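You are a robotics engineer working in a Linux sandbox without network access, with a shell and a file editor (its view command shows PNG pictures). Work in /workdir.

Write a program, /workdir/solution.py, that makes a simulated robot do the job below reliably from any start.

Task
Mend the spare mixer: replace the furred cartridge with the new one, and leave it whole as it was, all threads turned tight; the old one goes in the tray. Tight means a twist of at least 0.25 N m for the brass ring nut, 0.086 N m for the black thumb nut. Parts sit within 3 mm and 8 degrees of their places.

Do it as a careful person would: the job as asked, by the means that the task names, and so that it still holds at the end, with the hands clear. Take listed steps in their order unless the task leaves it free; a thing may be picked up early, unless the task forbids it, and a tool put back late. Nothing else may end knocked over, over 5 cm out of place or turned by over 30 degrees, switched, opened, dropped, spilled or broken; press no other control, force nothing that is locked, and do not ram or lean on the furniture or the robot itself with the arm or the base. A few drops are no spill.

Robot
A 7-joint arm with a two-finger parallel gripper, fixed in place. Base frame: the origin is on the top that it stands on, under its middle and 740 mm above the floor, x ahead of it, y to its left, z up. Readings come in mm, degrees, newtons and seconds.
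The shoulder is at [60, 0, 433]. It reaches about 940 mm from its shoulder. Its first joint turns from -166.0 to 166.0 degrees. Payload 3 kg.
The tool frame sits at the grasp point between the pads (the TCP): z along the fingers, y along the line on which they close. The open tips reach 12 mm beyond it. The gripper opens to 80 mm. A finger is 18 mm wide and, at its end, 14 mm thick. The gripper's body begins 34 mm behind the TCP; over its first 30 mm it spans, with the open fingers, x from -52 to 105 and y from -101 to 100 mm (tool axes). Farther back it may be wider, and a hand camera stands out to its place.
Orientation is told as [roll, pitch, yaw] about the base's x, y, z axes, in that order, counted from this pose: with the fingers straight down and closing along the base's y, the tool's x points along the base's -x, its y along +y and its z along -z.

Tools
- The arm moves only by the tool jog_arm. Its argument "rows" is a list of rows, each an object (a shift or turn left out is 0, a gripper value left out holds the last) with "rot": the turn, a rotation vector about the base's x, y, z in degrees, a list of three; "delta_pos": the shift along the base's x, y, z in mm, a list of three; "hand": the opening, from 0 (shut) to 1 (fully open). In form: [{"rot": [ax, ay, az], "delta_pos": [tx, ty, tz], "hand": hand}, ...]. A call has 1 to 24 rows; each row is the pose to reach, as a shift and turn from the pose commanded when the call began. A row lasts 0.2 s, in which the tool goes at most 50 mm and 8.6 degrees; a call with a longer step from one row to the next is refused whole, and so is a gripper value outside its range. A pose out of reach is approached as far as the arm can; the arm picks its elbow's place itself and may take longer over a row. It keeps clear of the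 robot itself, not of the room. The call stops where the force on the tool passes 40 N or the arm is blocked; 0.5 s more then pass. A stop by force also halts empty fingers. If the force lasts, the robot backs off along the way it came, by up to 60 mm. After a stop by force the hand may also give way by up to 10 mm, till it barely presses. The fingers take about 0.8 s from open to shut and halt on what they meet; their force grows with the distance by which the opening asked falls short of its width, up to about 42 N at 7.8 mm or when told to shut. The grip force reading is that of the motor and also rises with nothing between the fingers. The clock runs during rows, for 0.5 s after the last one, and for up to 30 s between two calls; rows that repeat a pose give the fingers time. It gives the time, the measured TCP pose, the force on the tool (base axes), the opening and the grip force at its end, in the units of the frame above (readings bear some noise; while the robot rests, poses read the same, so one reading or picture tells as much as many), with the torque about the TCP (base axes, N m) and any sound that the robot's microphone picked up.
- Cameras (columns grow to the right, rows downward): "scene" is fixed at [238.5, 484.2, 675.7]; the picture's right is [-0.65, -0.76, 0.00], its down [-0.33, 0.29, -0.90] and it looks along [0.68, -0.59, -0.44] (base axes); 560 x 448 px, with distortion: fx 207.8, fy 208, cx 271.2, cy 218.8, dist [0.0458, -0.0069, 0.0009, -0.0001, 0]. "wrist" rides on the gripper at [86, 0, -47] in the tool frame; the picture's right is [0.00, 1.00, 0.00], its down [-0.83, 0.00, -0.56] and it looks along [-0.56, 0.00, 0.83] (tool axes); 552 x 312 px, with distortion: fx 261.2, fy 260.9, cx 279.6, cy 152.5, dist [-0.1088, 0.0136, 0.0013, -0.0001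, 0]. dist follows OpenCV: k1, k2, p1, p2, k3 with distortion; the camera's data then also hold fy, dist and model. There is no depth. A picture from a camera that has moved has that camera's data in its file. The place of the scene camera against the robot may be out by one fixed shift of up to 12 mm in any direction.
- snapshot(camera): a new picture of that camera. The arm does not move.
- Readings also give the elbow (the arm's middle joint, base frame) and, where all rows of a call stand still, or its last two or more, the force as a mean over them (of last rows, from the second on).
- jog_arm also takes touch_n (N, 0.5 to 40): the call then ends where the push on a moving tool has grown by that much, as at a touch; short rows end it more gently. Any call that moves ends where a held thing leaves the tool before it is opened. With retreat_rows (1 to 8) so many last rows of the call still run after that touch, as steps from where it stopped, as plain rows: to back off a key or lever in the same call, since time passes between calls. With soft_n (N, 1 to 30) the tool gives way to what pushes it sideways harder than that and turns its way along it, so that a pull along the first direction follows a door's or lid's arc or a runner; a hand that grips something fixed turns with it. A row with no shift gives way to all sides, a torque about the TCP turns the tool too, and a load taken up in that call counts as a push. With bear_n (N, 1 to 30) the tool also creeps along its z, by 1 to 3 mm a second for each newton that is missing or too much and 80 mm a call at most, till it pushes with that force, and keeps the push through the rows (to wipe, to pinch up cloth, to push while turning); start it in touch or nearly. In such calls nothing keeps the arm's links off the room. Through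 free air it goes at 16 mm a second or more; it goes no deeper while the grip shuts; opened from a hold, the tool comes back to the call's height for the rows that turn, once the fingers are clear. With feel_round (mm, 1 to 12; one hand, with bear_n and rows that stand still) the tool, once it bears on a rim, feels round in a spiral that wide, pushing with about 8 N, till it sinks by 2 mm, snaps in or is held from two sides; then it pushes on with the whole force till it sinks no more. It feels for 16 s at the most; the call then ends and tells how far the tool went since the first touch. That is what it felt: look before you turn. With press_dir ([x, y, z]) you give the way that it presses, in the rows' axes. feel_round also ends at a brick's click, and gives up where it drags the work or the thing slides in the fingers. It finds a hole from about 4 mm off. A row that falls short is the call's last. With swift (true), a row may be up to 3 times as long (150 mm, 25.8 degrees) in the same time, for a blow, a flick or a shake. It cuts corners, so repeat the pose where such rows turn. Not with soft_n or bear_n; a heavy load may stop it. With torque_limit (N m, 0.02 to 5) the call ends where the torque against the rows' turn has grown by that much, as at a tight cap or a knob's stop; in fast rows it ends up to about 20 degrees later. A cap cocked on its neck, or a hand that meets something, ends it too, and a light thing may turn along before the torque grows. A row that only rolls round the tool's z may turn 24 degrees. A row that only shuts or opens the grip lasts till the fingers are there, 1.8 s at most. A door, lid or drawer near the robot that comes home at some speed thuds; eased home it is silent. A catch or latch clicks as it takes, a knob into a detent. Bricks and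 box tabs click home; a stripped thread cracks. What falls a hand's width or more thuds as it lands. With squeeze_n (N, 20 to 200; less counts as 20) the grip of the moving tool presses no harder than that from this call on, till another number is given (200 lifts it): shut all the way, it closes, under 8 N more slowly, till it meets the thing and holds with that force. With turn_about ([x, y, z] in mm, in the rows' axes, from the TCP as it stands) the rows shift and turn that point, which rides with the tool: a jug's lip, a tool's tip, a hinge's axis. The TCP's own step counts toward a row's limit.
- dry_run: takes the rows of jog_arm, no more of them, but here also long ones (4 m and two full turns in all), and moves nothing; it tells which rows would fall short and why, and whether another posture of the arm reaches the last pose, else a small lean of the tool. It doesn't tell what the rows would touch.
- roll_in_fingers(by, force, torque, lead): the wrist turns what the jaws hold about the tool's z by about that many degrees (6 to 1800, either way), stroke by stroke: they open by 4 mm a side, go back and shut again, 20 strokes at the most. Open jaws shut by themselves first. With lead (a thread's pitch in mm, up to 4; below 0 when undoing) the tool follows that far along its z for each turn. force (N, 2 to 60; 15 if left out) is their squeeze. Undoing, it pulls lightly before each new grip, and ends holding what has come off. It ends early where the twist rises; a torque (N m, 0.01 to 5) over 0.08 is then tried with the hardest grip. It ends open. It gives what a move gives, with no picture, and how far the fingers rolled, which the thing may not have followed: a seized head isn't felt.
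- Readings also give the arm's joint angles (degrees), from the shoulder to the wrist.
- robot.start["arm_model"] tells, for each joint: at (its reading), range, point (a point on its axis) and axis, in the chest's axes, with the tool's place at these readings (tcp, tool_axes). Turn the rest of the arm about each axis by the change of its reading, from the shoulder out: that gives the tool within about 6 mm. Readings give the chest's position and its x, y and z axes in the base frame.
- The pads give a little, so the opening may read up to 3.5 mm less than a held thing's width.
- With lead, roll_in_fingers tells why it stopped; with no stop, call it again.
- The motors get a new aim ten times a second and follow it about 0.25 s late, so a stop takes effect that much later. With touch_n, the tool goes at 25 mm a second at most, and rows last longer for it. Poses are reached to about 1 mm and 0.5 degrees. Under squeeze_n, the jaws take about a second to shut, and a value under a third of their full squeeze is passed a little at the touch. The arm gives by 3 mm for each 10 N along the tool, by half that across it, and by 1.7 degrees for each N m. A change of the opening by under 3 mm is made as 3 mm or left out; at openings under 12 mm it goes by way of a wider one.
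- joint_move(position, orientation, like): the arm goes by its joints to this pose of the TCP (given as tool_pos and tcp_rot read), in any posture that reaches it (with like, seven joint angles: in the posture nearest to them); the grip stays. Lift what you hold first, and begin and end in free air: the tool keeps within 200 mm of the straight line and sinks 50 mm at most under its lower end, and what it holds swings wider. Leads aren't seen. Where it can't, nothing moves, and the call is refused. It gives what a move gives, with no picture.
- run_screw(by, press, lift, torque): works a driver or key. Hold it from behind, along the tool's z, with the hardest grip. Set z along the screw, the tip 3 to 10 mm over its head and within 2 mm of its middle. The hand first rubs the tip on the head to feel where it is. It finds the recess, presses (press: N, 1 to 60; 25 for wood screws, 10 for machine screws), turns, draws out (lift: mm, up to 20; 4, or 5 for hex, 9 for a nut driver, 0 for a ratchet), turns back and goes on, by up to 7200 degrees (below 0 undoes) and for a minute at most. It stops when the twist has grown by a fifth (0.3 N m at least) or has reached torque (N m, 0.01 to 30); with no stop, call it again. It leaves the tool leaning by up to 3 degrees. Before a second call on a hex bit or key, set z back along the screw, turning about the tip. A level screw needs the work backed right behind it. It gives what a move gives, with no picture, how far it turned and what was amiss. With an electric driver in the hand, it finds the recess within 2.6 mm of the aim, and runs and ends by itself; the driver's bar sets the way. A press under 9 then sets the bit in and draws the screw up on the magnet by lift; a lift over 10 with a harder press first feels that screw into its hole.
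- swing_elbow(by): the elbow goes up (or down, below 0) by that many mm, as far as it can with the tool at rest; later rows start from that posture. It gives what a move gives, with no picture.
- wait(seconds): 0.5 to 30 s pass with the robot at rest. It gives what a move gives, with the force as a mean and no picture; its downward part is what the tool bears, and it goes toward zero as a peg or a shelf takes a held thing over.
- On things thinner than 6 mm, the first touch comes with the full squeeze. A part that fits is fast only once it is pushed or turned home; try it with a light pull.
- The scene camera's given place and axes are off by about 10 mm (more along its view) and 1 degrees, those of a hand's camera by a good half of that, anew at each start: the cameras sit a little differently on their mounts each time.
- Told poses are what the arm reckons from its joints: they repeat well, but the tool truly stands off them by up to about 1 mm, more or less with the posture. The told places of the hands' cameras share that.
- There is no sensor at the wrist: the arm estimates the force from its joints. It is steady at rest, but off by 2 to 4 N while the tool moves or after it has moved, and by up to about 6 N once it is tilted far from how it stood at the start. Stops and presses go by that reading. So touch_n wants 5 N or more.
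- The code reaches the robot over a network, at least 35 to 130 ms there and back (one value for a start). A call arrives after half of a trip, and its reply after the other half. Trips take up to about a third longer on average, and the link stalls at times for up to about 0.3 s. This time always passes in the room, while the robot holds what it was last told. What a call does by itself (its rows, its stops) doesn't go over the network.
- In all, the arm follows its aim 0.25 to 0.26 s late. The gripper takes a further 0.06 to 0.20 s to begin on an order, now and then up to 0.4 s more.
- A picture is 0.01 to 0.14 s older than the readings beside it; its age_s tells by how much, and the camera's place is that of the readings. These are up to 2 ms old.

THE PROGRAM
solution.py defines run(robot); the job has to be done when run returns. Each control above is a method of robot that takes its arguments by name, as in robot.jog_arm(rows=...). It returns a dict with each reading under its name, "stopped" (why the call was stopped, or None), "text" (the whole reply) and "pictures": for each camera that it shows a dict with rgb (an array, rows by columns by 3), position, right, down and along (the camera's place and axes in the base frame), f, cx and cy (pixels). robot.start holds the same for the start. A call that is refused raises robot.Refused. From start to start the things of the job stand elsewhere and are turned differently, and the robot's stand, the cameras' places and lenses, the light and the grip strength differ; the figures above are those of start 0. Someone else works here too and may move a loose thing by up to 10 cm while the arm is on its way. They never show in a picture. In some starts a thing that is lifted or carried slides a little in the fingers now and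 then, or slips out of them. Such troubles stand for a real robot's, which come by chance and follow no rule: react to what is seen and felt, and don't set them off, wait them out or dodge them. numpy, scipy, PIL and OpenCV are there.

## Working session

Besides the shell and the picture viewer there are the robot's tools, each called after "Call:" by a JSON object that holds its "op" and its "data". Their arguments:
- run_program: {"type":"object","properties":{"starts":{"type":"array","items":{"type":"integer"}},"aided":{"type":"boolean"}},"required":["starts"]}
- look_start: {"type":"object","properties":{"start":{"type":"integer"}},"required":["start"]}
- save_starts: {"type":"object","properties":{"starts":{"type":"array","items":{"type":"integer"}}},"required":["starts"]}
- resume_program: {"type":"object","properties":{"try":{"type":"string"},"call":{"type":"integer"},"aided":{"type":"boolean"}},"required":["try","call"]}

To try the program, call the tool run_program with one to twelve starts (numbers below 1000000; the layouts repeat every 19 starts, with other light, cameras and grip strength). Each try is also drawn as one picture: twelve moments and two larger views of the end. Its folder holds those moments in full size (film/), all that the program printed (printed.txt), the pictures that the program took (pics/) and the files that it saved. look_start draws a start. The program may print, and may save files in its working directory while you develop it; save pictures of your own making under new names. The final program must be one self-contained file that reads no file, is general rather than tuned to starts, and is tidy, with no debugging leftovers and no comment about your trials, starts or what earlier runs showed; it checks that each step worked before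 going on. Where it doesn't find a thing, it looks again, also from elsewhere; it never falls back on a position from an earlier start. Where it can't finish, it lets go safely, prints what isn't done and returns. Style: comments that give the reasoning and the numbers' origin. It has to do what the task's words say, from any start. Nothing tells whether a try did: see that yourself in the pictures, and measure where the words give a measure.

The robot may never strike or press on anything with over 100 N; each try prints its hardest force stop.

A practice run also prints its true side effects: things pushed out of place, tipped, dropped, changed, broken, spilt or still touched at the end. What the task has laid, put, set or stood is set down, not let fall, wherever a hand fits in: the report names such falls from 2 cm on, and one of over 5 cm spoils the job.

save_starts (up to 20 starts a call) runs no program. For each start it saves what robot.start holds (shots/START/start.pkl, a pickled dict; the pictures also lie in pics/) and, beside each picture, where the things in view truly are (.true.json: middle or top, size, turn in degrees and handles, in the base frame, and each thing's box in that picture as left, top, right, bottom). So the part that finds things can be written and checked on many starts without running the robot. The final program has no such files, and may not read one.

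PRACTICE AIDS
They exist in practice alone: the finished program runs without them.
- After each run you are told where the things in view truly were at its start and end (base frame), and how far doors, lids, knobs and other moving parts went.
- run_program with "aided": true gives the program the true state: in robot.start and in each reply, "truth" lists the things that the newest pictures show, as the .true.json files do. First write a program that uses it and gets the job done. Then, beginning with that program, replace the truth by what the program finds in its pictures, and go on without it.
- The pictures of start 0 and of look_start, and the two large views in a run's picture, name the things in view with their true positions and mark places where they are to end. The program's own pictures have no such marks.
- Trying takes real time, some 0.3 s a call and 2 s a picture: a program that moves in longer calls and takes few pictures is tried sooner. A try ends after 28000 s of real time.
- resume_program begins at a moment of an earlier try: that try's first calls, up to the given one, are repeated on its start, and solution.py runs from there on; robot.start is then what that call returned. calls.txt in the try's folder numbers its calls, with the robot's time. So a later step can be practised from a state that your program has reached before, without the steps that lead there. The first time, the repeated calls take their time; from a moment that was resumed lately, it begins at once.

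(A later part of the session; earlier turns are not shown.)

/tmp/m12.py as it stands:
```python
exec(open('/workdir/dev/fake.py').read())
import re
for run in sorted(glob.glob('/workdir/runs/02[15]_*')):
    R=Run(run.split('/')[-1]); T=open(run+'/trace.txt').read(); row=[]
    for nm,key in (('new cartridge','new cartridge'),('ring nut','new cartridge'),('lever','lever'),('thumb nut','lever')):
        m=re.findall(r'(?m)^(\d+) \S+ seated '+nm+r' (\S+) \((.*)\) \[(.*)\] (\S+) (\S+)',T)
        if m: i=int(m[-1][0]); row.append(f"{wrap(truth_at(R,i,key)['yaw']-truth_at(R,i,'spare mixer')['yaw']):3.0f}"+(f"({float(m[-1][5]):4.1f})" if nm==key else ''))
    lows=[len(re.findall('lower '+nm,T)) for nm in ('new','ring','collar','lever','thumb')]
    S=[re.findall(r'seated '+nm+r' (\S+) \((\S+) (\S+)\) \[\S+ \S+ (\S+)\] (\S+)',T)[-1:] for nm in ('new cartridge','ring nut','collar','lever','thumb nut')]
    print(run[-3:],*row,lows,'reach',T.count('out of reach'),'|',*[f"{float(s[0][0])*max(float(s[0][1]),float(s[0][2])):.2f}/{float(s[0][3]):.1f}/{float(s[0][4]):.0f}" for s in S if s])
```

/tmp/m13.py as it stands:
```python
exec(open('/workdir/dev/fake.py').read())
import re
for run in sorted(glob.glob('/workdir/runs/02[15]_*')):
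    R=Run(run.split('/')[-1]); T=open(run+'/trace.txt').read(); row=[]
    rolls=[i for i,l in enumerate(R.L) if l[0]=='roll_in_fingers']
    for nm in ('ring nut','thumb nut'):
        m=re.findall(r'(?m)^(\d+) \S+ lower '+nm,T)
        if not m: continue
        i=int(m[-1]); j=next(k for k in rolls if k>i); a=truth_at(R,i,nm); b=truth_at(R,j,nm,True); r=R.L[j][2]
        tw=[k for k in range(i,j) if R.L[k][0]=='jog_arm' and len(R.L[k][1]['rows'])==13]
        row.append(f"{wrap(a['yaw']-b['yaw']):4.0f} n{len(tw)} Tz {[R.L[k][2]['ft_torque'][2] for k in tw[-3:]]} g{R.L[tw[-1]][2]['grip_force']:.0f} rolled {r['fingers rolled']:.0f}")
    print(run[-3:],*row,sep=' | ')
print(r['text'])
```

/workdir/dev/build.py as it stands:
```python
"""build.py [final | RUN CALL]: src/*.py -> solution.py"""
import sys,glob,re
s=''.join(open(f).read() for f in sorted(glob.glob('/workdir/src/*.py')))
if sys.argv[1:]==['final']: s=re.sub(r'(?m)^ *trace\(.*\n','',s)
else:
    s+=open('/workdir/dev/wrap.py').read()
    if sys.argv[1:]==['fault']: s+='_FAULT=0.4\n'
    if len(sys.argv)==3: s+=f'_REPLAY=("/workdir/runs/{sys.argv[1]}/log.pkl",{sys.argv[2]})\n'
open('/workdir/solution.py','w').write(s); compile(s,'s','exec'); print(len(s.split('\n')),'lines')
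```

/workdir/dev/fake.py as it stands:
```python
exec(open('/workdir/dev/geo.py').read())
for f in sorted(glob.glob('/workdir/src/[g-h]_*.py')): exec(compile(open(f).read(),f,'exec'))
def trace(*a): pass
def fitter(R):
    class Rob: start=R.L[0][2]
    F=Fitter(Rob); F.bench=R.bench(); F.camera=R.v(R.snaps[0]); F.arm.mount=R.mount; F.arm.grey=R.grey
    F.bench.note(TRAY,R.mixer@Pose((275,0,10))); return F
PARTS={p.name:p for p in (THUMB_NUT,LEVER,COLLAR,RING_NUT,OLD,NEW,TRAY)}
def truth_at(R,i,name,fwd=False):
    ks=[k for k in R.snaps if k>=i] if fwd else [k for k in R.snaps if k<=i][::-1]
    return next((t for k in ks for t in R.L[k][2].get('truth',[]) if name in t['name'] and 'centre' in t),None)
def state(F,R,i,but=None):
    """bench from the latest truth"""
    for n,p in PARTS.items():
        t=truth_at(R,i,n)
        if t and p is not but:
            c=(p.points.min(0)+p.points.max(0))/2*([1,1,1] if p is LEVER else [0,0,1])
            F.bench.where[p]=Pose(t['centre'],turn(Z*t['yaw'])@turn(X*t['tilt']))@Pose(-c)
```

Call:
{"op": "run_program", "data": {"starts": [129,130,131,132,133,134,135,136,137,138,139,140], "aided": true}}

```text
start 129: the program ran to its end; ended at 715 s after 426 calls; force stops 0; side effects: none; picture: runs/027_start129/film.png
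truly, at the start (base frame, mm): new cartridge middle [678.0, 136.0, 50.0], turned -9.0 degrees; chrome tap lever middle [526.0, 116.0, 161.0], turned 45.0 degrees; chrome collar middle [502.0, 92.0, 127.0], turned 45.0 degrees; black thumb nut middle [502.0, 92.0, 174.0], turned 45.0 degrees; tray top [696.0, 287.0, 14.0], turned 45.0 degrees; spare mixer middle [524.0, 114.0, 67.0], turned 45.0 degrees; tap parts board middle [523.0, 113.0, 5.0], turned 45.0 degrees; tap leaflet middle [288.0, 371.0, 133.0], turned 21.0 degrees
truly, at the end (base frame, mm): chrome tap lever middle [526.0, 116.0, 161.0], turned 45.0 degrees; chrome collar middle [502.0, 92.0, 127.0], turned 45.0 degrees; black thumb nut middle [502.0, 92.0, 174.0], turned 165.0 degrees; furred cartridge middle [696.0, 288.0, 54.0], turned 45.0 degrees; tray top [697.0, 286.0, 14.0], turned 45.0 degrees; spare mixer middle [524.0, 114.0, 67.0], turned 45.0 degrees; tap parts board middle [523.0, 113.0, 5.0], turned 45.0 degrees; tray middle [697.0, 286.0, 24.0], turned 45.0 degrees; tap leaflet middle [288.0, 371.0, 133.0], turned 21.0 degrees
The mixer is mended.
426 714s END cpu 54.67

start 130: the program ran to its end; ended at 695 s after 412 calls; force stops 0; side effects: none; picture: runs/027_start130/film.png
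truly, at the start (base frame, mm): new cartridge middle [233.0, 566.0, 50.0], turned 84.0 degrees; chrome tap lever middle [240.0, 403.0, 161.0], turned 90.0 degrees; chrome collar middle [240.0, 370.0, 127.0], turned 90.0 degrees; black thumb nut middle [240.0, 370.0, 174.0], turned 90.0 degrees; tray top [240.0, 645.0, 14.0], turned 90.0 degrees; tap leaflet middle [-95.0, 455.0, 133.0], turned 72.0 degrees; tray middle [240.0, 645.0, 24.0], turned 90.0 degrees; spare mixer middle [240.0, 401.0, 67.0], turned 90.0 degrees
truly, at the end (base frame, mm): chrome tap lever middle [241.0, 404.0, 161.0], turned 88.0 degrees; chrome collar middle [240.0, 370.0, 127.0], turned 90.0 degrees; black thumb nut middle [240.0, 370.0, 174.0], turned -159.0 degrees; furred cartridge middle [241.0, 646.0, 54.0], turned 90.0 degrees; tray top [240.0, 645.0, 14.0], turned 90.0 degrees; spare mixer middle [240.0, 401.0, 67.0], turned 90.0 degrees; tap parts board middle [240.0, 400.0, 5.0], turned 90.0 degrees; tray middle [240.0, 645.0, 24.0], turned 90.0 degrees; tap leaflet middle [-95.0, 455.0, 133.0], turned 72.0 degrees
The mixer is mended.
412 695s END cpu 53.64

start 131: the program ran to its end; ended at 737 s after 413 calls; force stops 0; side effects: none; picture: runs/027_start131/film.png
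truly, at the start (base frame, mm): new cartridge middle [359.0, 694.0, 40.0], turned 148.0 degrees; chrome tap lever middle [240.0, 503.0, 161.0], turned 90.0 degrees; chrome collar middle [240.0, 470.0, 127.0], turned 90.0 degrees; black thumb nut middle [240.0, 470.0, 174.0], turned 90.0 degrees; tray top [240.0, 745.0, 14.0], turned 90.0 degrees; spare mixer middle [240.0, 501.0, 67.0], turned 90.0 degrees
truly, at the end (base frame, mm): chrome tap lever middle [240.0, 504.0, 161.0], turned 89.0 degrees; chrome collar middle [240.0, 470.0, 127.0], turned 90.0 degrees; black thumb nut middle [240.0, 470.0, 174.0], turned -163.0 degrees; furred cartridge middle [240.0, 747.0, 54.0], turned 91.0 degrees; tray top [240.0, 745.0, 14.0], turned 90.0 degrees; spare mixer middle [240.0, 501.0, 67.0], turned 90.0 degrees; tap parts board middle [240.0, 500.0, 5.0], turned 90.0 degrees; tap leaflet middle [-44.0, 538.0, 133.0], turned 98.0 degrees; tray middle [240.0, 745.0, 24.0], turned 90.0 degrees
The mixer is mended.
413 737s END cpu 42.13

start 132: the program ran to its end; ended at 778 s after 427 calls; force stops 0; side effects: none; picture: runs/027_start132/film.png
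truly, at the start (base frame, mm): new cartridge middle [413.0, 645.0, 40.0], turned 180.0 degrees; chrome tap lever middle [290.0, 503.0, 161.0], turned 90.0 degrees; chrome collar middle [290.0, 470.0, 127.0], turned 90.0 degrees; black thumb nut middle [290.0, 470.0, 174.0], turned 90.0 degrees; tray top [290.0, 745.0, 14.0], turned 90.0 degrees; tap leaflet middle [-105.0, 528.0, 133.0], turned 109.0 degrees
truly, at the end (base frame, mm): chrome tap lever middle [290.0, 503.0, 161.0], turned 90.0 degrees; chrome collar middle [290.0, 469.0, 127.0], turned 88.0 degrees; black thumb nut middle [290.0, 469.0, 174.0], turned -165.0 degrees; furred cartridge middle [289.0, 746.0, 54.0], turned 90.0 degrees; tray top [290.0, 745.0, 14.0], turned 90.0 degrees; spare mixer middle [290.0, 501.0, 67.0], turned 90.0 degrees; tap parts board middle [290.0, 500.0, 5.0], turned 90.0 degrees; tray middle [290.0, 745.0, 24.0], turned 90.0 degrees
The mixer is mended.
427 778s END cpu 52.25

start 133: the program ran to its end; ended at 731 s after 441 calls; force stops 0; side effects: none; picture: runs/027_start133/film.png
truly, at the start (base frame, mm): new cartridge middle [655.0, 203.0, 40.0], turned 30.0 degrees; chrome tap lever middle [490.0, 222.0, 161.0], turned 45.0 degrees; chrome collar middle [467.0, 198.0, 127.0], turned 45.0 degrees; black thumb nut middle [467.0, 198.0, 174.0], turned 45.0 degrees; tray top [661.0, 393.0, 14.0], turned 45.0 degrees
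truly, at the end (base frame, mm): chrome tap lever middle [491.0, 222.0, 161.0], turned 45.0 degrees; chrome collar middle [467.0, 198.0, 127.0], turned 147.0 degrees; black thumb nut middle [467.0, 198.0, 174.0], turned 139.0 degrees; furred cartridge middle [662.0, 393.0, 54.0], turned 45.0 degrees; tray top [661.0, 393.0, 14.0], turned 45.0 degrees; spare mixer middle [489.0, 220.0, 67.0], turned 45.0 degrees; tap parts board middle [488.0, 219.0, 5.0], turned 45.0 degrees; tray middle [661.0, 393.0, 24.0], turned 45.0 degrees; tap leaflet middle [158.0, 389.0, 133.0], turned 31.0 degrees
Setback: the collar isn't where it was.
The mixer is mended.
441 731s END cpu 54.87

start 134: the program ran to its end; ended at 813 s after 454 calls; force stops 0; side effects: none; picture: runs/027_start134/film.png
truly, at the start (base frame, mm): new cartridge middle [441.0, 551.0, 17.0], turned 97.0 degrees; chrome tap lever middle [290.0, 453.0, 161.0], turned 90.0 degrees; chrome collar middle [290.0, 420.0, 127.0], turned 90.0 degrees; black thumb nut middle [290.0, 420.0, 174.0], turned 90.0 degrees; tray top [290.0, 695.0, 14.0], turned 90.0 degrees; spare mixer middle [290.0, 451.0, 67.0], turned 90.0 degrees; tap parts board middle [290.0, 450.0, 5.0], turned 90.0 degrees
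truly, at the end (base frame, mm): chrome tap lever middle [290.0, 454.0, 161.0], turned 91.0 degrees; chrome collar middle [290.0, 420.0, 127.0], turned 90.0 degrees; black thumb nut middle [290.0, 420.0, 174.0], turned 179.0 degrees; furred cartridge middle [292.0, 696.0, 54.0], turned 90.0 degrees; tray top [290.0, 695.0, 14.0], turned 90.0 degrees; spare mixer middle [291.0, 451.0, 67.0], turned 90.0 degrees; tap parts board middle [290.0, 450.0, 5.0], turned 90.0 degrees; tap leaflet middle [9.0, 550.0, 133.0], turned 89.0 degrees; tray middle [290.0, 695.0, 24.0], turned 90.0 degrees
The mixer is mended.
454 813s END cpu 64.71

start 135: the program ran to its end; ended at 741 s after 416 calls; force stops 0; side effects: none; picture: runs/027_start135/film.png
truly, at the start (base frame, mm): new cartridge middle [361.0, 598.0, 40.0], turned 49.0 degrees; chrome tap lever middle [240.0, 503.0, 161.0], turned 90.0 degrees; chrome collar middle [240.0, 470.0, 127.0], turned 90.0 degrees; black thumb nut middle [240.0, 470.0, 174.0], turned 90.0 degrees; tray top [240.0, 745.0, 14.0], turned 90.0 degrees; spare mixer middle [240.0, 501.0, 67.0], turned 90.0 degrees; tap leaflet middle [-146.0, 555.0, 133.0], turned 103.0 degrees
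truly, at the end (base frame, mm): chrome tap lever middle [240.0, 504.0, 161.0], turned 90.0 degrees; chrome collar middle [240.0, 470.0, 127.0], turned 90.0 degrees; black thumb nut middle [240.0, 470.0, 174.0], turned -164.0 degrees; furred cartridge middle [239.0, 747.0, 54.0], turned 90.0 degrees; tray top [240.0, 745.0, 14.0], turned 90.0 degrees; spare mixer middle [240.0, 502.0, 67.0], turned 90.0 degrees; tap parts board middle [240.0, 500.0, 5.0], turned 90.0 degrees; tray middle [240.0, 745.0, 24.0], turned 90.0 degrees
The mixer is mended.
416 741s END cpu 48.01

start 136: the program ran to its end; ended at 741 s after 418 calls; force stops 0; side effects: none; picture: runs/027_start136/film.png
truly, at the start (base frame, mm): new cartridge middle [426.0, 528.0, 40.0], turned 115.0 degrees; chrome tap lever middle [290.0, 403.0, 161.0], turned 90.0 degrees; chrome collar middle [290.0, 370.0, 127.0], turned 90.0 degrees; black thumb nut middle [290.0, 370.0, 174.0], turned 90.0 degrees; tray top [290.0, 645.0, 14.0], turned 90.0 degrees; spare mixer middle [290.0, 401.0, 67.0], turned 90.0 degrees; tray middle [290.0, 645.0, 24.0], turned 90.0 degrees; tap parts board middle [290.0, 400.0, 5.0], turned 90.0 degrees; tap leaflet middle [-61.0, 491.0, 133.0], turned 80.0 degrees
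truly, at the end (base frame, mm): chrome tap lever middle [290.0, 404.0, 161.0], turned 90.0 degrees; chrome collar middle [290.0, 370.0, 127.0], turned 90.0 degrees; black thumb nut middle [290.0, 370.0, 174.0], turned -179.0 degrees; furred cartridge middle [288.0, 647.0, 54.0], turned 90.0 degrees; tray top [290.0, 645.0, 14.0], turned 90.0 degrees; spare mixer middle [290.0, 402.0, 67.0], turned 90.0 degrees; tap parts board middle [290.0, 400.0, 5.0], turned 90.0 degrees; tray middle [290.0, 645.0, 24.0], turned 90.0 degrees; tap leaflet middle [-61.0, 491.0, 133.0], turned 80.0 degrees
The mixer is mended.
418 741s END cpu 53.46

start 137: the program ran to its end; ended at 778 s after 453 calls; force stops 0; side effects: none; picture: runs/027_start137/film.png
truly, at the start (base frame, mm): new cartridge middle [397.0, 558.0, 19.0], turned -89.0 degrees; chrome tap lever middle [240.0, 403.0, 161.0], turned 90.0 degrees; chrome collar middle [240.0, 370.0, 127.0], turned 90.0 degrees; black thumb nut middle [240.0, 370.0, 174.0], turned 90.0 degrees; spare mixer middle [240.0, 401.0, 67.0], turned 90.0 degrees
truly, at the end (base frame, mm): chrome tap lever middle [240.0, 404.0, 161.0], turned 90.0 degrees; chrome collar middle [240.0, 370.0, 127.0], turned 90.0 degrees; black thumb nut middle [240.0, 370.0, 174.0], turned -172.0 degrees; furred cartridge middle [239.0, 646.0, 54.0], turned 90.0 degrees; tray top [240.0, 645.0, 14.0], turned 90.0 degrees; spare mixer middle [240.0, 402.0, 67.0], turned 90.0 degrees; tap parts board middle [240.0, 400.0, 5.0], turned 90.0 degrees; tray middle [240.0, 645.0, 24.0], turned 90.0 degrees
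Setback: the ring nut has slipped out of the fingers.
The mixer is mended.
453 778s END cpu 68.79

start 138: the program ran to its end; ended at 717 s after 430 calls; force stops 0; side effects: none; picture: runs/027_start138/film.png
truly, at the start (base frame, mm): new cartridge middle [244.0, 440.0, 50.0], turned 68.0 degrees; chrome tap lever middle [340.0, 453.0, 161.0], turned 90.0 degrees; chrome collar middle [340.0, 420.0, 127.0], turned 90.0 degrees; black thumb nut middle [340.0, 420.0, 174.0], turned 90.0 degrees; tray top [340.0, 695.0, 14.0], turned 90.0 degrees; tap leaflet middle [-20.0, 458.0, 133.0], turned 72.0 degrees
truly, at the end (base frame, mm): chrome tap lever middle [340.0, 454.0, 161.0], turned 91.0 degrees; chrome collar middle [340.0, 420.0, 127.0], turned 90.0 degrees; black thumb nut middle [340.0, 420.0, 174.0], turned -150.0 degrees; furred cartridge middle [339.0, 696.0, 54.0], turned 90.0 degrees; tray top [340.0, 695.0, 14.0], turned 90.0 degrees; spare mixer middle [340.0, 451.0, 67.0], turned 90.0 degrees; tap parts board middle [340.0, 450.0, 5.0], turned 90.0 degrees; tray middle [340.0, 695.0, 24.0], turned 90.0 degrees; tap leaflet middle [-20.0, 458.0, 133.0], turned 72.0 degrees
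The mixer is mended.
430 717s END cpu 54.43

start 139: the program ran to its end; ended at 716 s after 420 calls; force stops 0; side effects: none; picture: runs/027_start139/film.png
truly, at the start (base frame, mm): new cartridge middle [345.0, 637.0, 50.0], turned 27.0 degrees; chrome tap lever middle [340.0, 503.0, 161.0], turned 90.0 degrees; chrome collar middle [340.0, 470.0, 127.0], turned 90.0 degrees; black thumb nut middle [340.0, 470.0, 174.0], turned 90.0 degrees; tray top [340.0, 745.0, 14.0], turned 90.0 degrees; spare mixer middle [340.0, 501.0, 67.0], turned 90.0 degrees; tap leaflet middle [65.0, 443.0, 133.0], turned 94.0 degrees; tap parts board middle [340.0, 500.0, 5.0], turned 90.0 degrees
truly, at the end (base frame, mm): chrome tap lever middle [340.0, 504.0, 161.0], turned 91.0 degrees; chrome collar middle [340.0, 470.0, 127.0], turned 90.0 degrees; black thumb nut middle [340.0, 470.0, 174.0], turned -149.0 degrees; furred cartridge middle [327.0, 739.0, 54.0], turned 90.0 degrees; tray top [340.0, 745.0, 14.0], turned 90.0 degrees; spare mixer middle [340.0, 501.0, 67.0], turned 90.0 degrees; tap parts board middle [340.0, 500.0, 5.0], turned 90.0 degrees; tap leaflet middle [65.0, 443.0, 133.0], turned 94.0 degrees; tray middle [340.0, 745.0, 24.0], turned 90.0 degrees
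The mixer is mended.
420 716s END cpu 57.74

start 140: the program ran to its end; ended at 716 s after 421 calls; force stops 0; side effects: none; picture: runs/027_start140/film.png
truly, at the start (base frame, mm): new cartridge middle [252.0, 637.0, 50.0], turned 29.0 degrees; chrome tap lever middle [190.0, 503.0, 161.0], turned 90.0 degrees; chrome collar middle [190.0, 470.0, 127.0], turned 90.0 degrees; black thumb nut middle [190.0, 470.0, 174.0], turned 90.0 degrees; tray top [190.0, 745.0, 14.0], turned 90.0 degrees
truly, at the end (base frame, mm): chrome tap lever middle [192.0, 504.0, 161.0], turned 88.0 degrees; chrome collar middle [190.0, 470.0, 127.0], turned 90.0 degrees; black thumb nut middle [190.0, 470.0, 174.0], turned 173.0 degrees; furred cartridge middle [190.0, 746.0, 54.0], turned 90.0 degrees; tray top [191.0, 745.0, 14.0], turned 90.0 degrees; spare mixer middle [191.0, 502.0, 67.0], turned 90.0 degrees; tap parts board middle [190.0, 500.0, 5.0], turned 90.0 degrees; tray middle [191.0, 745.0, 24.0], turned 90.0 degrees
The mixer is mended.
421 716s END cpu 51.65
```

```bash
cd /workdir && sed -i "s#02\[15\]_\*#'+sys.argv[1]+'_*#" /tmp/m13.py && sed -i 's/^print(r\[.text.\])//' /tmp/m13.py && cp /tmp/m13.py /tmp/m12.py dev/ && python dev/m13.py 027; grep -h "!!" runs/027_*/trace.txt | grep -v "heard: \(pop\|snap\)" | cut -c1-200; python dev/build.py fault
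```

```text
129 |   14 n6 Tz [0.17, 0.3, 0.16] g31 rolled 1 |   21 n6 Tz [-0.17, 0.1, 0.34] g32 rolled 2
130 |   13 n6 Tz [-0.01, -0.01, 0.07] g26 rolled 22 |   21 n6 Tz [0.04, 0.25, -0.06] g30 rolled 2
131 |   15 n6 Tz [0.33, 0.41, 0.61] g36 rolled 2 |   25 n6 Tz [0.13, 0.25, 0.37] g40 rolled 62
132 |   77 n6 Tz [0.05, 0.22, -0.13] g30 rolled 360 |   27 n6 Tz [0.01, 0.15, 0.13] g35 rolled 22
133 |   14 n6 Tz [0.03, 0.1, 0.1] g36 rolled 2 |   24 n6 Tz [-0.05, 0.18, 0.26] g40 rolled 2
134 |   19 n6 Tz [0.35, 0.55, 0.46] g37 rolled 39 |   27 n6 Tz [0.13, 0.33, 0.32] g38 rolled 204
135 |   17 n6 Tz [0.07, -0.04, 0.06] g39 rolled 2 |   27 n6 Tz [-0.15, -0.11, 0.01] g40 rolled 22
136 |   17 n6 Tz [0.07, 0.11, 0.25] g43 rolled 16 |   30 n6 Tz [-0.09, 0.1, 0.27] g44 rolled 0
137 |   15 n6 Tz [0.01, 0.19, 0.07] g26 rolled 2 |   19 n6 Tz [0.08, 0.29, 0.17] g30 rolled 2
138 |   14 n6 Tz [0.05, 0.1, 0.2] g33 rolled 1 |   22 n6 Tz [0.04, 0.27, 0.07] g34 rolled 1
139 |   15 n6 Tz [-0.08, 0.3, 0.09] g28 rolled 2 |   22 n6 Tz [-0.02, 0.04, 0.05] g32 rolled 2
140 |  129 n6 Tz [0.23, 0.66, 0.7] g36 rolled 1 |   36 n6 Tz [0.17, 0.1, 0.27] g40 rolled 2
277 495s !! roll_in_fingers ft_torque: [-0.05, -0.03, 0.01] | fingers rolled: 1.0 | strokes: 2 | stopped: the twist at the wrist rose to the torque asked for
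414 701s !! roll_in_fingers ft_torque: [-0.04, -0.1, -0.01] | fingers rolled: 2.0 | strokes: 2 | stopped: the twist at the wrist rose to the torque asked for
266 478s !! roll_in_fingers ft_torque: [0.01, -0.14, 0.1] | fingers rolled: 22.0 | strokes: 2 | stopped: the twist at the wrist rose to the torque asked for
401 683s !! roll_in_fingers ft_torque: [-0.04, -0.06, 0.03] | fingers rolled: 2.0 | strokes: 2 | stopped: the twist at the wrist rose to the torque asked for
269 498s !! roll_in_fingers ft_torque: [0.15, -0.22, 0.39] | fingers rolled: 2.0 | strokes: 2 | stopped: the twist at the wrist rose to the torque asked for
400 722s !! roll_in_fingers ft_torque: [0.1, 0.0, 0.18] | fingers rolled: 62.0 | strokes: 4 | stopped: the twist at the wrist rose to the torque asked for
273 543s !! roll_in_fingers ft_torque: [0.09, 0.02, 0.1] | fingers rolled: 1.0 | strokes: 2 | stopped: the twist at the wrist rose to the torque asked for
415 764s !! roll_in_fingers ft_torque: [-0.03, 0.13, 0.04] | fingers rolled: 22.0 | strokes: 2 | stopped: the twist at the wrist rose to the torque asked for
275 481s !! roll_in_fingers ft_torque: [0.01, 0.07, -0.14] | fingers rolled: 2.0 | strokes: 2 | stopped: the twist at the wrist rose to the torque asked for
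429 718s !! roll_in_fingers ft_torque: [0.03, 0.19, 0.02] | fingers rolled: 2.0 | strokes: 2 | stopped: the twist at the wrist rose to the torque asked for
307 569s !! roll_in_fingers ft_torque: [0.17, 0.24, 0.17] | fingers rolled: 39.0 | strokes: 2 | stopped: the twist at the wrist rose to the torque asked for
443 800s !! roll_in_fingers ft_torque: [-0.05, -0.02, 0.21] | fingers rolled: 204.0 | strokes: 5 | stopped: the twist at the wrist rose to the torque asked for
263 500s !! roll_in_fingers ft_torque: [-0.2, 0.04, -0.17] | fingers rolled: 2.0 | strokes: 2 | stopped: the twist at the wrist rose to the torque asked for
403 724s !! roll_in_fingers ft_torque: [0.03, 0.22, -0.14] | fingers rolled: 22.0 | strokes: 2 | stopped: the twist at the wrist rose to the torque asked for
274 515s !! roll_in_fingers ft_torque: [-0.22, -0.08, -0.13] | fingers rolled: 16.0 | strokes: 2 | stopped: the twist at the wrist rose to the torque asked for
407 728s !! roll_in_fingers ft_torque: [-0.18, -0.12, -0.09] | fingers rolled: 0.0 | strokes: 2 | stopped: the twist at the wrist rose to the torque asked for
174 335s !! jog_arm ft_torque: [-0.08, 0.09, -0.05] | heard: thud | stopped in row 24: the held thing left the tool; the commanded pose is now the measured one
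306 557s !! roll_in_fingers ft_torque: [-0.06, 0.23, 0.11] | fingers rolled: 2.0 | strokes: 2 | stopped: the twist at the wrist rose to the torque asked for
442 766s !! roll_in_fingers ft_torque: [-0.01, 0.09, 0.13] | fingers rolled: 2.0 | strokes: 2 | stopped: the twist at the wrist rose to the torque asked for
277 494s !! roll_in_fingers ft_torque: [-0.1, -0.03, -0.11] | fingers rolled: 1.0 | strokes: 2 | stopped: the twist at the wrist rose to the torque asked for
418 704s !! roll_in_fingers ft_torque: [-0.22, -0.31, 0.11] | fingers rolled: 1.0 | strokes: 2 | stopped: the twist at the wrist rose to the torque asked for
267 492s !! roll_in_fingers ft_torque: [0.1, 0.18, -0.05] | fingers rolled: 2.0 | strokes: 2 | stopped: the twist at the wrist rose to the torque asked for
408 702s !! roll_in_fingers ft_torque: [-0.16, -0.08, -0.07] | fingers rolled: 2.0 | strokes: 2 | stopped: the twist at the wrist rose to the torque asked for
275 495s !! roll_in_fingers ft_torque: [-0.24, 0.05, 0.0] | fingers rolled: 1.0 | strokes: 2 | stopped: the twist at the wrist rose to the torque asked for
409 702s !! roll_in_fingers ft_torque: [0.0, -0.07, 0.17] | fingers rolled: 2.0 | strokes: 2 | stopped: the twist at the wrist rose to the torque asked for
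2038 lines
```

Call:
{"op": "run_program", "data": {"starts": [141,142,143,144,145,146,147,148,149,150,151,152], "aided": true}}

```text
start 141: the program ran to its end; ended at 830 s after 486 calls; force stops 0; side effects: none; picture: runs/028_start141/film.png
truly, at the start (base frame, mm): new cartridge middle [471.0, 541.0, 40.0], turned 86.0 degrees; chrome tap lever middle [340.0, 453.0, 161.0], turned 90.0 degrees; chrome collar middle [340.0, 420.0, 127.0], turned 90.0 degrees; black thumb nut middle [340.0, 420.0, 174.0], turned 90.0 degrees; tray top [340.0, 695.0, 14.0], turned 90.0 degrees; spare mixer middle [340.0, 451.0, 67.0], turned 90.0 degrees; tap parts board middle [340.0, 450.0, 5.0], turned 90.0 degrees
truly, at the end (base frame, mm): chrome tap lever middle [341.0, 454.0, 161.0], turned 89.0 degrees; chrome collar middle [340.0, 421.0, 127.0], turned 90.0 degrees; black thumb nut middle [340.0, 421.0, 174.0], turned -7.0 degrees; furred cartridge middle [340.0, 695.0, 54.0], turned 90.0 degrees; tray top [340.0, 695.0, 14.0], turned 90.0 degrees; spare mixer middle [340.0, 452.0, 67.0], turned 90.0 degrees; tap parts board middle [340.0, 450.0, 5.0], turned 90.0 degrees; tray middle [340.0, 695.0, 24.0], turned 90.0 degrees; tap leaflet middle [1.0, 563.0, 133.0], turned 82.0 degrees
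Setback: the thumb nut has slipped out of the fingers.
Setback: the furred cartridge has slipped out of the fingers.
The mixer is mended.
486 830s END cpu 70.90

start 142: the program ran to its end; ended at 478 s after 208 calls; force stops 1, the hardest at 48 N; side effects: none; picture: runs/028_start142/film.png
truly, at the start (base frame, mm): new cartridge middle [137.0, 584.0, 50.0], turned -155.0 degrees; chrome tap lever middle [140.0, 453.0, 161.0], turned 90.0 degrees; chrome collar middle [140.0, 420.0, 127.0], turned 90.0 degrees; black thumb nut middle [140.0, 420.0, 174.0], turned 90.0 degrees; tray top [140.0, 695.0, 14.0], turned 90.0 degrees; spare mixer middle [140.0, 451.0, 67.0], turned 90.0 degrees; tap parts board middle [140.0, 450.0, 5.0], turned 90.0 degrees
truly, at the end (base frame, mm): new cartridge middle [137.0, 584.0, 50.0], turned -155.0 degrees; chrome tap lever middle [-41.0, 428.0, 15.0], turned 90.0 degrees; brass ring nut middle [140.0, 420.0, 125.0], turned 90.0 degrees; chrome collar middle [126.0, 419.0, 155.0], turned 90.0 degrees; black thumb nut middle [20.0, 433.0, 9.0], turned 143.0 degrees; furred cartridge middle [140.0, 421.0, 135.0], turned 90.0 degrees; tray top [140.0, 695.0, 14.0], turned 90.0 degrees; spare mixer middle [140.0, 451.0, 67.0], turned 90.0 degrees; tap parts board middle [140.0, 450.0, 5.0], turned 90.0 degrees; tap leaflet middle [-243.0, 429.0, 133.0], turned 75.0 degrees; tray middle [140.0, 695.0, 24.0], turned 90.0 degrees
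Setback: the thumb nut has slipped out of the fingers.
Setback: the collar has slipped out of the fingers.
Stopped, since the collar is nowhere to be seen. Not done: collar taken off, ring nut taken off, furred cartridge put in the tray, new cartridge fitted, ring nut fitted, collar fitted, lever fitted, thumb nut fitted
208 478s END cpu 147.46

start 143: the program ran to its end; ended at 332 s after 183 calls; force stops 0; side effects: mixer nut on the floor; picture: runs/028_start143/film.png
truly, at the start (base frame, mm): new cartridge middle [722.0, 277.0, 40.0], turned 62.0 degrees; chrome tap lever middle [490.0, 222.0, 161.0], turned 45.0 degrees; chrome collar middle [467.0, 198.0, 127.0], turned 45.0 degrees; black thumb nut middle [467.0, 198.0, 174.0], turned 45.0 degrees; tray top [661.0, 393.0, 14.0], turned 45.0 degrees; spare mixer middle [489.0, 220.0, 67.0], turned 45.0 degrees; tap leaflet middle [258.0, 314.0, 133.0], turned 54.0 degrees; tap parts board middle [488.0, 219.0, 5.0], turned 45.0 degrees; tray middle [661.0, 393.0, 24.0], turned 45.0 degrees
truly, at the end (base frame, mm): new cartridge middle [724.0, 286.0, 40.0], turned 64.0 degrees; chrome tap lever middle [396.0, 82.0, 25.0], turned 15.0 degrees; brass ring nut middle [854.0, 188.0, -732.0], turned -67.0 degrees; chrome collar middle [544.0, 339.0, 24.0], turned 45.0 degrees; black thumb nut middle [428.0, 53.0, 17.0], turned 18.0 degrees; furred cartridge middle [467.0, 199.0, 135.0], turned 45.0 degrees; tray top [661.0, 393.0, 14.0], turned 45.0 degrees; spare mixer middle [488.0, 220.0, 67.0], turned 45.0 degrees; tap leaflet middle [258.0, 314.0, 133.0], turned 54.0 degrees; tap parts board middle [488.0, 219.0, 5.0], turned 45.0 degrees
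Setback: the ring nut has slipped out of the fingers.
Stopped, since the ring nut is nowhere to be seen. Not done: ring nut taken off, furred cartridge put in the tray, new cartridge fitted, ring nut fitted, collar fitted, lever fitted, thumb nut fitted
183 332s END cpu 48.91

start 144: the program ran to its end; ended at 655 s after 304 calls; force stops 0; side effects: mixer cartridge on the floor; picture: runs/028_start144/film.png
truly, at the start (base frame, mm): new cartridge middle [510.0, 317.0, 50.0], turned 62.0 degrees; chrome tap lever middle [349.0, 292.0, 161.0], turned 45.0 degrees; chrome collar middle [325.0, 269.0, 127.0], turned 45.0 degrees; black thumb nut middle [325.0, 269.0, 174.0], turned 45.0 degrees; tray top [520.0, 463.0, 14.0], turned 45.0 degrees; spare mixer middle [347.0, 291.0, 67.0], turned 45.0 degrees
truly, at the end (base frame, mm): chrome tap lever middle [416.0, 591.0, 15.0], turned 45.0 degrees; brass ring nut middle [478.0, 379.0, 18.0], turned 31.0 degrees; chrome collar middle [392.0, 421.0, 24.0], turned 45.0 degrees; black thumb nut middle [392.0, 506.0, 7.0], turned 90.0 degrees; furred cartridge middle [519.0, 464.0, 54.0], turned 45.0 degrees; tray top [520.0, 463.0, 14.0], turned 45.0 degrees; spare mixer middle [348.0, 291.0, 67.0], turned 45.0 degrees; tap parts board middle [347.0, 290.0, 5.0], turned 45.0 degrees
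Setback: the furred cartridge has slipped out of the fingers.
Setback: the new cartridge has slipped out of the fingers.
Stopped, since the new cartridge is nowhere to be seen. Not done: new cartridge fitted, ring nut fitted, collar fitted, lever fitted, thumb nut fitted
304 655s END cpu 169.77

start 145: the program ran to its end; ended at 624 s after 348 calls; force stops 0; side effects: mixer nut is still touched; picture: runs/028_start145/film.png
truly, at the start (base frame, mm): new cartridge middle [439.0, 595.0, 16.0], turned 86.0 degrees; chrome tap lever middle [290.0, 453.0, 161.0], turned 90.0 degrees; chrome collar middle [290.0, 420.0, 127.0], turned 90.0 degrees
truly, at the end (base frame, mm): new cartridge middle [290.0, 422.0, 135.0], turned 90.0 degrees; brass ring nut middle [172.0, 331.0, 104.0], turned 51.0 degrees; chrome collar middle [349.0, 602.0, 37.0], turned 75.0 degrees; black thumb nut middle [351.0, 260.0, 17.0], turned 68.0 degrees; furred cartridge middle [311.0, 694.0, 54.0], turned 90.0 degrees; tray top [310.0, 694.0, 14.0], turned -23.0 degrees; spare mixer middle [290.0, 452.0, 67.0], turned 90.0 degrees; tap parts board middle [290.0, 450.0, 5.0], turned 90.0 degrees; tap leaflet middle [-105.0, 557.0, 133.0], turned 89.0 degrees; tray middle [310.0, 694.0, 24.0], turned -23.0 degrees
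Setback: the new cartridge has slipped out of the fingers.
Setback: the collar has slipped out of the fingers.
Setback: the ring nut has slipped out of the fingers.
Setback: the hand was stopped on its way.
Setback: the hand was stopped on its way.
Setback: the hand was stopped on its way.
Setback: the hand was stopped on its way.
Setback: the hand was stopped on its way.
Setback: the hand was stopped on its way.
Stopped, since 6 tries with the ring nut have failed. Not done: ring nut fitted, collar fitted, lever fitted, thumb nut fitted
348 624s END cpu 122.20

start 146: the program ran to its end; ended at 518 s after 275 calls; force stops 0; side effects: none; picture: runs/028_start146/film.png
truly, at the start (base frame, mm): new cartridge middle [571.0, 394.0, 40.0], turned -156.0 degrees; chrome tap lever middle [349.0, 363.0, 161.0], turned 45.0 degrees; chrome collar middle [325.0, 339.0, 127.0], turned 45.0 degrees; black thumb nut middle [325.0, 339.0, 174.0], turned 45.0 degrees; tray top [520.0, 534.0, 14.0], turned 45.0 degrees; spare mixer middle [347.0, 362.0, 67.0], turned 45.0 degrees
truly, at the end (base frame, mm): new cartridge middle [327.0, 341.0, 135.0], turned 45.0 degrees; chrome tap lever middle [170.0, 341.0, 16.0], turned 130.0 degrees; brass ring nut middle [340.0, 543.0, 23.0], turned -4.0 degrees; chrome collar middle [309.0, 529.0, 14.0], turned 95.0 degrees; black thumb nut middle [129.0, 300.0, 7.0], turned 34.0 degrees; furred cartridge middle [523.0, 535.0, 54.0], turned 45.0 degrees; tray top [520.0, 534.0, 14.0], turned 45.0 degrees; spare mixer middle [347.0, 362.0, 67.0], turned 45.0 degrees; tap parts board middle [346.0, 361.0, 5.0], turned 45.0 degrees; tray middle [520.0, 534.0, 24.0], turned 45.0 degrees; tap leaflet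 middle [192.0, 702.0, 133.0], turned 62.0 degrees
Setback: the thumb nut has slipped out of the fingers.
Setback: the lever has slipped out of the fingers.
Setback: the collar has slipped out of the fingers.
Setback: the ring nut has slipped out of the fingers.
Setback: the new cartridge has slipped out of the fingers.
Stopped, since the hand can't get at the ring nut. Not done: ring nut fitted, collar fitted, lever fitted, thumb nut fitted
275 518s END cpu 69.65

start 147: the program ran to its end; ended at 1279 s after 668 calls; force stops 0; side effects: none; picture: runs/028_start147/film.png
truly, at the start (base frame, mm): new cartridge middle [681.0, 216.0, 50.0], turned 105.0 degrees; chrome tap lever middle [526.0, 186.0, 161.0], turned 45.0 degrees; chrome collar middle [502.0, 163.0, 127.0], turned 45.0 degrees; black thumb nut middle [502.0, 163.0, 174.0], turned 45.0 degrees; tray top [696.0, 357.0, 14.0], turned 45.0 degrees; tap leaflet middle [238.0, 439.0, 133.0], turned 59.0 degrees
truly, at the end (base frame, mm): chrome tap lever middle [527.0, 187.0, 161.0], turned 44.0 degrees; chrome collar middle [502.0, 163.0, 127.0], turned 44.0 degrees; black thumb nut middle [502.0, 163.0, 174.0], turned -92.0 degrees; furred cartridge middle [697.0, 360.0, 54.0], turned 46.0 degrees; tray top [697.0, 357.0, 14.0], turned 45.0 degrees; spare mixer middle [524.0, 185.0, 67.0], turned 45.0 degrees; tap parts board middle [523.0, 184.0, 5.0], turned 45.0 degrees; tray middle [697.0, 357.0, 24.0], turned 45.0 degrees
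Setback: the thumb nut has slipped out of the fingers.
Setback: the lever has slipped out of the fingers.
Setback: the ring nut has slipped out of the fingers.
Setback: the furred cartridge has slipped out of the fingers.
Setback: the new cartridge has slipped out of the fingers.
The mixer is mended.
668 1279s END cpu 226.36

start 148: the program ran to its end; ended at 472 s after 153 calls; force stops 0; side effects: none; picture: runs/028_start148/film.png
truly, at the start (base frame, mm): new cartridge middle [678.0, 136.0, 50.0], turned -9.0 degrees; chrome tap lever middle [526.0, 116.0, 161.0], turned 45.0 degrees; chrome collar middle [502.0, 92.0, 127.0], turned 45.0 degrees; black thumb nut middle [502.0, 92.0, 174.0], turned 45.0 degrees; tray top [696.0, 287.0, 14.0], turned 45.0 degrees; spare mixer middle [524.0, 114.0, 67.0], turned 45.0 degrees; tap leaflet middle [288.0, 371.0, 133.0], turned 21.0 degrees; tap parts board middle [523.0, 113.0, 5.0], turned 45.0 degrees
truly, at the end (base frame, mm): new cartridge middle [678.0, 136.0, 50.0], turned -9.0 degrees; chrome tap lever middle [419.0, 313.0, 16.0], turned 14.0 degrees; chrome collar middle [502.0, 92.0, 127.0], turned 45.0 degrees; black thumb nut middle [432.0, -64.0, 17.0], turned 27.0 degrees; furred cartridge middle [503.0, 93.0, 135.0], turned 45.0 degrees; tray top [696.0, 287.0, 14.0], turned 45.0 degrees; spare mixer middle [524.0, 114.0, 67.0], turned 45.0 degrees; tap parts board middle [523.0, 113.0, 5.0], turned 45.0 degrees; tray middle [696.0, 287.0, 24.0], turned 45.0 degrees
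Setback: the lever has slipped out of the fingers.
Stopped, since the lever is nowhere to be seen. Not done: lever taken off, collar taken off, ring nut taken off, furred cartridge put in the tray, new cartridge fitted, ring nut fitted, collar fitted, lever fitted, thumb nut fitted
153 472s END cpu 208.15

start 149: the program ran to its end; ended at 323 s after 164 calls; force stops 0; side effects: mixer dome on the floor; picture: runs/028_start149/film.png
truly, at the start (base frame, mm): new cartridge middle [233.0, 566.0, 50.0], turned 84.0 degrees; chrome tap lever middle [240.0, 403.0, 161.0], turned 90.0 degrees; chrome collar middle [240.0, 370.0, 127.0], turned 90.0 degrees; black thumb nut middle [240.0, 370.0, 174.0], turned 90.0 degrees; tray top [240.0, 645.0, 14.0], turned 90.0 degrees; spare mixer middle [240.0, 401.0, 67.0], turned 90.0 degrees
truly, at the end (base frame, mm): new cartridge middle [233.0, 566.0, 50.0], turned 84.0 degrees; chrome tap lever middle [287.0, 204.0, 20.0], turned -113.0 degrees; brass ring nut middle [240.0, 370.0, 125.0], turned 90.0 degrees; black thumb nut middle [315.0, 270.0, 17.0], turned 69.0 degrees; furred cartridge middle [240.0, 371.0, 135.0], turned 90.0 degrees; tray top [240.0, 645.0, 14.0], turned 90.0 degrees; spare mixer middle [240.0, 401.0, 67.0], turned 90.0 degrees; tap parts board middle [240.0, 400.0, 5.0], turned 90.0 degrees; tray middle [240.0, 645.0, 24.0], turned 90.0 degrees
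Setback: the lever has slipped out of the fingers.
Setback: the collar has slipped out of the fingers.
Stopped, since the collar is nowhere to be seen. Not done: collar taken off, ring nut taken off, furred cartridge put in the tray, new cartridge fitted, ring nut fitted, collar fitted, lever fitted, thumb nut fitted
164 323s END cpu 75.34

start 150: the program ran to its end; ended at 977 s after 536 calls; force stops 0; side effects: mixer dome on the floor; picture: runs/028_start150/film.png
truly, at the start (base frame, mm): new cartridge middle [359.0, 694.0, 40.0], turned 148.0 degrees; chrome tap lever middle [240.0, 503.0, 161.0], turned 90.0 degrees; chrome collar middle [240.0, 470.0, 127.0], turned 90.0 degrees; black thumb nut middle [240.0, 470.0, 174.0], turned 90.0 degrees; tray top [240.0, 745.0, 14.0], turned 90.0 degrees
truly, at the end (base frame, mm): new cartridge middle [240.0, 472.0, 135.0], turned 89.0 degrees; chrome tap lever middle [226.0, 343.0, 25.0], turned 90.0 degrees; brass ring nut middle [240.0, 470.0, 125.0], turned -55.0 degrees; chrome collar middle [1324.0, 318.0, -713.0], turned 2.0 degrees; black thumb nut middle [300.0, 310.0, 17.0], turned 66.0 degrees; furred cartridge middle [239.0, 748.0, 54.0], turned 90.0 degrees; tray top [240.0, 745.0, 14.0], turned 90.0 degrees; spare mixer middle [240.0, 501.0, 67.0], turned 90.0 degrees; tap parts board middle [240.0, 500.0, 5.0], turned 90.0 degrees; tray middle [240.0, 745.0, 24.0], turned 90.0 degrees; tap leaflet middle [-44.0, 538.0, 133.0], turned 98.0 degrees
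Setback: the lever has slipped out of the fingers.
Setback: the collar has slipped out of the fingers.
Setback: the furred cartridge has slipped out of the fingers.
Setback: the ring nut has slipped out of the fingers.
Setback: the ring nut has slipped out of the fingers.
Setback: the collar has slipped out of the fingers.
Stopped, since the collar is nowhere to be seen. Not done: collar fitted, lever fitted, thumb nut fitted
536 976s END cpu 144.80

start 151: the program ran to its end; ended at 174 s after 89 calls; force stops 0; side effects: none; picture: runs/028_start151/film.png
truly, at the start (base frame, mm): new cartridge middle [413.0, 645.0, 40.0], turned 180.0 degrees; chrome tap lever middle [290.0, 503.0, 161.0], turned 90.0 degrees; chrome collar middle [290.0, 470.0, 127.0], turned 90.0 degrees; black thumb nut middle [290.0, 470.0, 174.0], turned 90.0 degrees; tray top [290.0, 745.0, 14.0], turned 90.0 degrees; spare mixer middle [290.0, 501.0, 67.0], turned 90.0 degrees; tap parts board middle [290.0, 500.0, 5.0], turned 90.0 degrees
truly, at the end (base frame, mm): new cartridge middle [413.0, 645.0, 40.0], turned 180.0 degrees; chrome tap lever middle [290.0, 504.0, 160.0], turned 90.0 degrees; chrome collar middle [290.0, 470.0, 127.0], turned 90.0 degrees; black thumb nut middle [274.0, 396.0, 19.0], turned -170.0 degrees; furred cartridge middle [290.0, 471.0, 135.0], turned 90.0 degrees; tray top [290.0, 745.0, 14.0], turned 90.0 degrees; spare mixer middle [290.0, 501.0, 67.0], turned 90.0 degrees; tap parts board middle [290.0, 500.0, 5.0], turned 90.0 degrees; tray middle [290.0, 745.0, 24.0], turned 90.0 degrees
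Setback: the thumb nut has slipped out of the fingers.
Stopped, since the hand can't get at the thumb nut. Not done: thumb nut taken off, lever taken off, collar taken off, ring nut taken off, furred cartridge put in the tray, new cartridge fitted, ring nut fitted, collar fitted, lever fitted, thumb nut fitted
89 174s END cpu 39.51

start 152: the program ran to its end; ended at 894 s after 508 calls; force stops 0; side effects: none; picture: runs/028_start152/film.png
truly, at the start (base frame, mm): new cartridge middle [655.0, 203.0, 40.0], turned 30.0 degrees; chrome tap lever middle [490.0, 222.0, 161.0], turned 45.0 degrees; chrome collar middle [467.0, 198.0, 127.0], turned 45.0 degrees; black thumb nut middle [467.0, 198.0, 174.0], turned 45.0 degrees; tray top [661.0, 393.0, 14.0], turned 45.0 degrees
truly, at the end (base frame, mm): chrome tap lever middle [491.0, 222.0, 161.0], turned 45.0 degrees; chrome collar middle [467.0, 198.0, 127.0], turned 45.0 degrees; black thumb nut middle [467.0, 198.0, 174.0], turned 70.0 degrees; furred cartridge middle [662.0, 394.0, 54.0], turned 45.0 degrees; tray top [661.0, 393.0, 14.0], turned 45.0 degrees; spare mixer middle [489.0, 220.0, 67.0], turned 45.0 degrees; tap parts board middle [488.0, 219.0, 5.0], turned 45.0 degrees; tap leaflet middle [181.0, 380.0, 133.0], turned 27.0 degrees; tray middle [661.0, 393.0, 24.0], turned 45.0 degrees
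Setback: the thumb nut has slipped out of the fingers.
Setback: the collar has slipped out of the fingers.
Setback: the ring nut has slipped out of the fingers.
The mixer is mended.
508 894s END cpu 94.37
```

```bash
cd /workdir; cat dev/k1.py; for r in 019 021 025 027; do echo $r; grep -h "SETBACK" runs/${r}_*/trace.txt | cut -d' ' -f3- | sort | uniq -c; done
```

```text
"""all slip-outs: where from, where to"""
exec(open('/workdir/dev/geo.py').read())
import re
for d in sorted(sum((glob.glob(f'/workdir/runs/{g}_start*') for g in sys.argv[1:]),[])):
    try: T=open(d+'/trace.txt').read().split('\n')
    except FileNotFoundError: continue
    ev=[(i,l) for i,l in enumerate(T) if 'SETBACK' in l and 'slipped' in l]
    if not ev: continue
    R=Run(d.split('/')[-1])
    for i,l in ev:
        c=int(l.split()[0]); name=re.search('the (.*) has',l)[1]; inj=any('INJECT' in x for x in T[i-2:i])
        g=next((x for x in T[i::-1] if ' grip ' in x or ' pull ' in x),'0 0s')
        t=next((t for k in R.snaps if k>c for t in R.L[k][2].get('truth',[]) if name in t['name'] and 'centre' in t),None)
        a=R.mixer.into(R.r(c)['tool_pos']).round()
        print(d[-11:],'inj ' if inj else 'REAL',c,f'{name:17s}','dt%3d'%(int(l.split()[1][:-1])-int(g.split()[1][:-1])),'from',a,'to',t and R.mixer.into(t['centre']).round(),'tilt',t and t['tilt'])
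019
      1 SETBACK the lever has slipped out of the fingers
      1 SETBACK the lever sits askew in the fingers
      1 SETBACK the new cartridge has slipped out of the fingers
      2 SETBACK the ring nut has slipped out of the fingers
      1 SETBACK the ring nut isn't where it was
      1 SETBACK the thumb nut has slipped out of the fingers
021
      1 SETBACK the collar has slipped out of the fingers
      1 SETBACK the collar isn't where it was
      6 SETBACK the hand was stopped on its way
      1 SETBACK the lever has slipped out of the fingers
      2 SETBACK the new cartridge has slipped out of the fingers
      1 SETBACK the ring nut doesn't get tight
      2 SETBACK the ring nut isn't where it was
      1 SETBACK the thumb nut has slipped out of the fingers
025
      3 SETBACK the collar isn't where it was
      2 SETBACK the new cartridge has slipped out of the fingers
      2 SETBACK the ring nut has slipped out of the fingers
      1 SETBACK the ring nut isn't where it was
      2 SETBACK the thumb nut has slipped out of the fingers
      1 SETBACK the thumb nut isn't where it was
027
      1 SETBACK the collar isn't where it was
      1 SETBACK the ring nut has slipped out of the fingers
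```

```bash
cd /workdir && python dev/k1.py 018 019 021 025 027 2>&1 | cut -c1-220 | tail -40
```

```text
018_start52 REAL 83 lever             dt 10 from [-161.   29.   51.] to [-127.   30.   25.] tilt 0
018_start53 REAL 61 thumb nut         dt  8 from [-134.  -50.  214.] to [-299. -102.    9.] tilt 86
018_start53 REAL 403 thumb nut         dt 12 from [-198.   -3.   71.] to [-112.  -21.   17.] tilt 0
018_start57 REAL 80 lever             dt  8 from [-130.   60.  109.] to [-185.  120.   16.] tilt 179
018_start57 REAL 105 collar            dt  8 from [214. 134. 222.] to [194. 281.  14.] tilt 180
018_start57 REAL 224 new cartridge     dt  4 from [ 36. -35. 211.] to [ 78. -77.  50.] tilt 0
019_start47 REAL 144 ring nut          dt  5 from [  0.  -0. 226.] to [ -1.   0. 129.] tilt 0
019_start55 REAL 235 ring nut          dt  3 from [130. -47. 130.] to [146. -52.  18.] tilt 0
019_start60 REAL 179 new cartridge     dt  4 from [ 54. -46. 167.] to [  72. -141.   15.] tilt 108
019_start60 REAL 371 lever             dt  2 from [-221.  -46.   64.] to [-192.  -29.   25.] tilt 0
019_start60 REAL 421 thumb nut         dt  6 from [-65. -24. 154.] to [-65. -32.  19.] tilt 86
021_start86 REAL 82 lever             dt 10 from [-151.  -14.   95.] to [-139.   20.   25.] tilt 0
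021_start86 REAL 190 new cartridge     dt  5 from [  67. -109.  102.] to [ 101. -120.   40.] tilt 0
021_start88 REAL 209 new cartridge     dt  4 from [  2. 123. 102.] to [  7. 147.  40.] tilt 0
021_start90 REAL 58 thumb nut         dt 10 from [-117.  -27.   67.] to [-112.  -40.   19.] tilt 86
021_start90 REAL 269 collar            dt  1 from [ 95. 166.  62.] to [ 94. 167.  14.] tilt 0
25_start117 REAL 146 ring nut          dt  5 from [  0.  -1. 221.] to [ -1.   0. 129.] tilt 0
25_start117 REAL 223 new cartridge     dt  4 from [ 63. -91. 110.] to [ 100. -164.   17.] tilt 90
25_start117 REAL 246 new cartridge     dt  1 from [ 100. -196.   53.] to [ 101. -170.   16.] tilt 90
25_start119 REAL 367 thumb nut         dt  6 from [-88.  -6. 134.] to [-92.  -9.  17.] tilt 0
25_start122 REAL 372 thumb nut         dt  1 from [-160.  -60.   63.] to [-161.  -60.   17.] tilt 0
25_start123 REAL 237 ring nut          dt  1 from [ 81. 135.  52.] to [ 77. 138.   8.] tilt 0
27_start137 REAL 174 ring nut          dt 11 from [  4. 122. 144.] to [  3. 179.   8.] tilt 0
```

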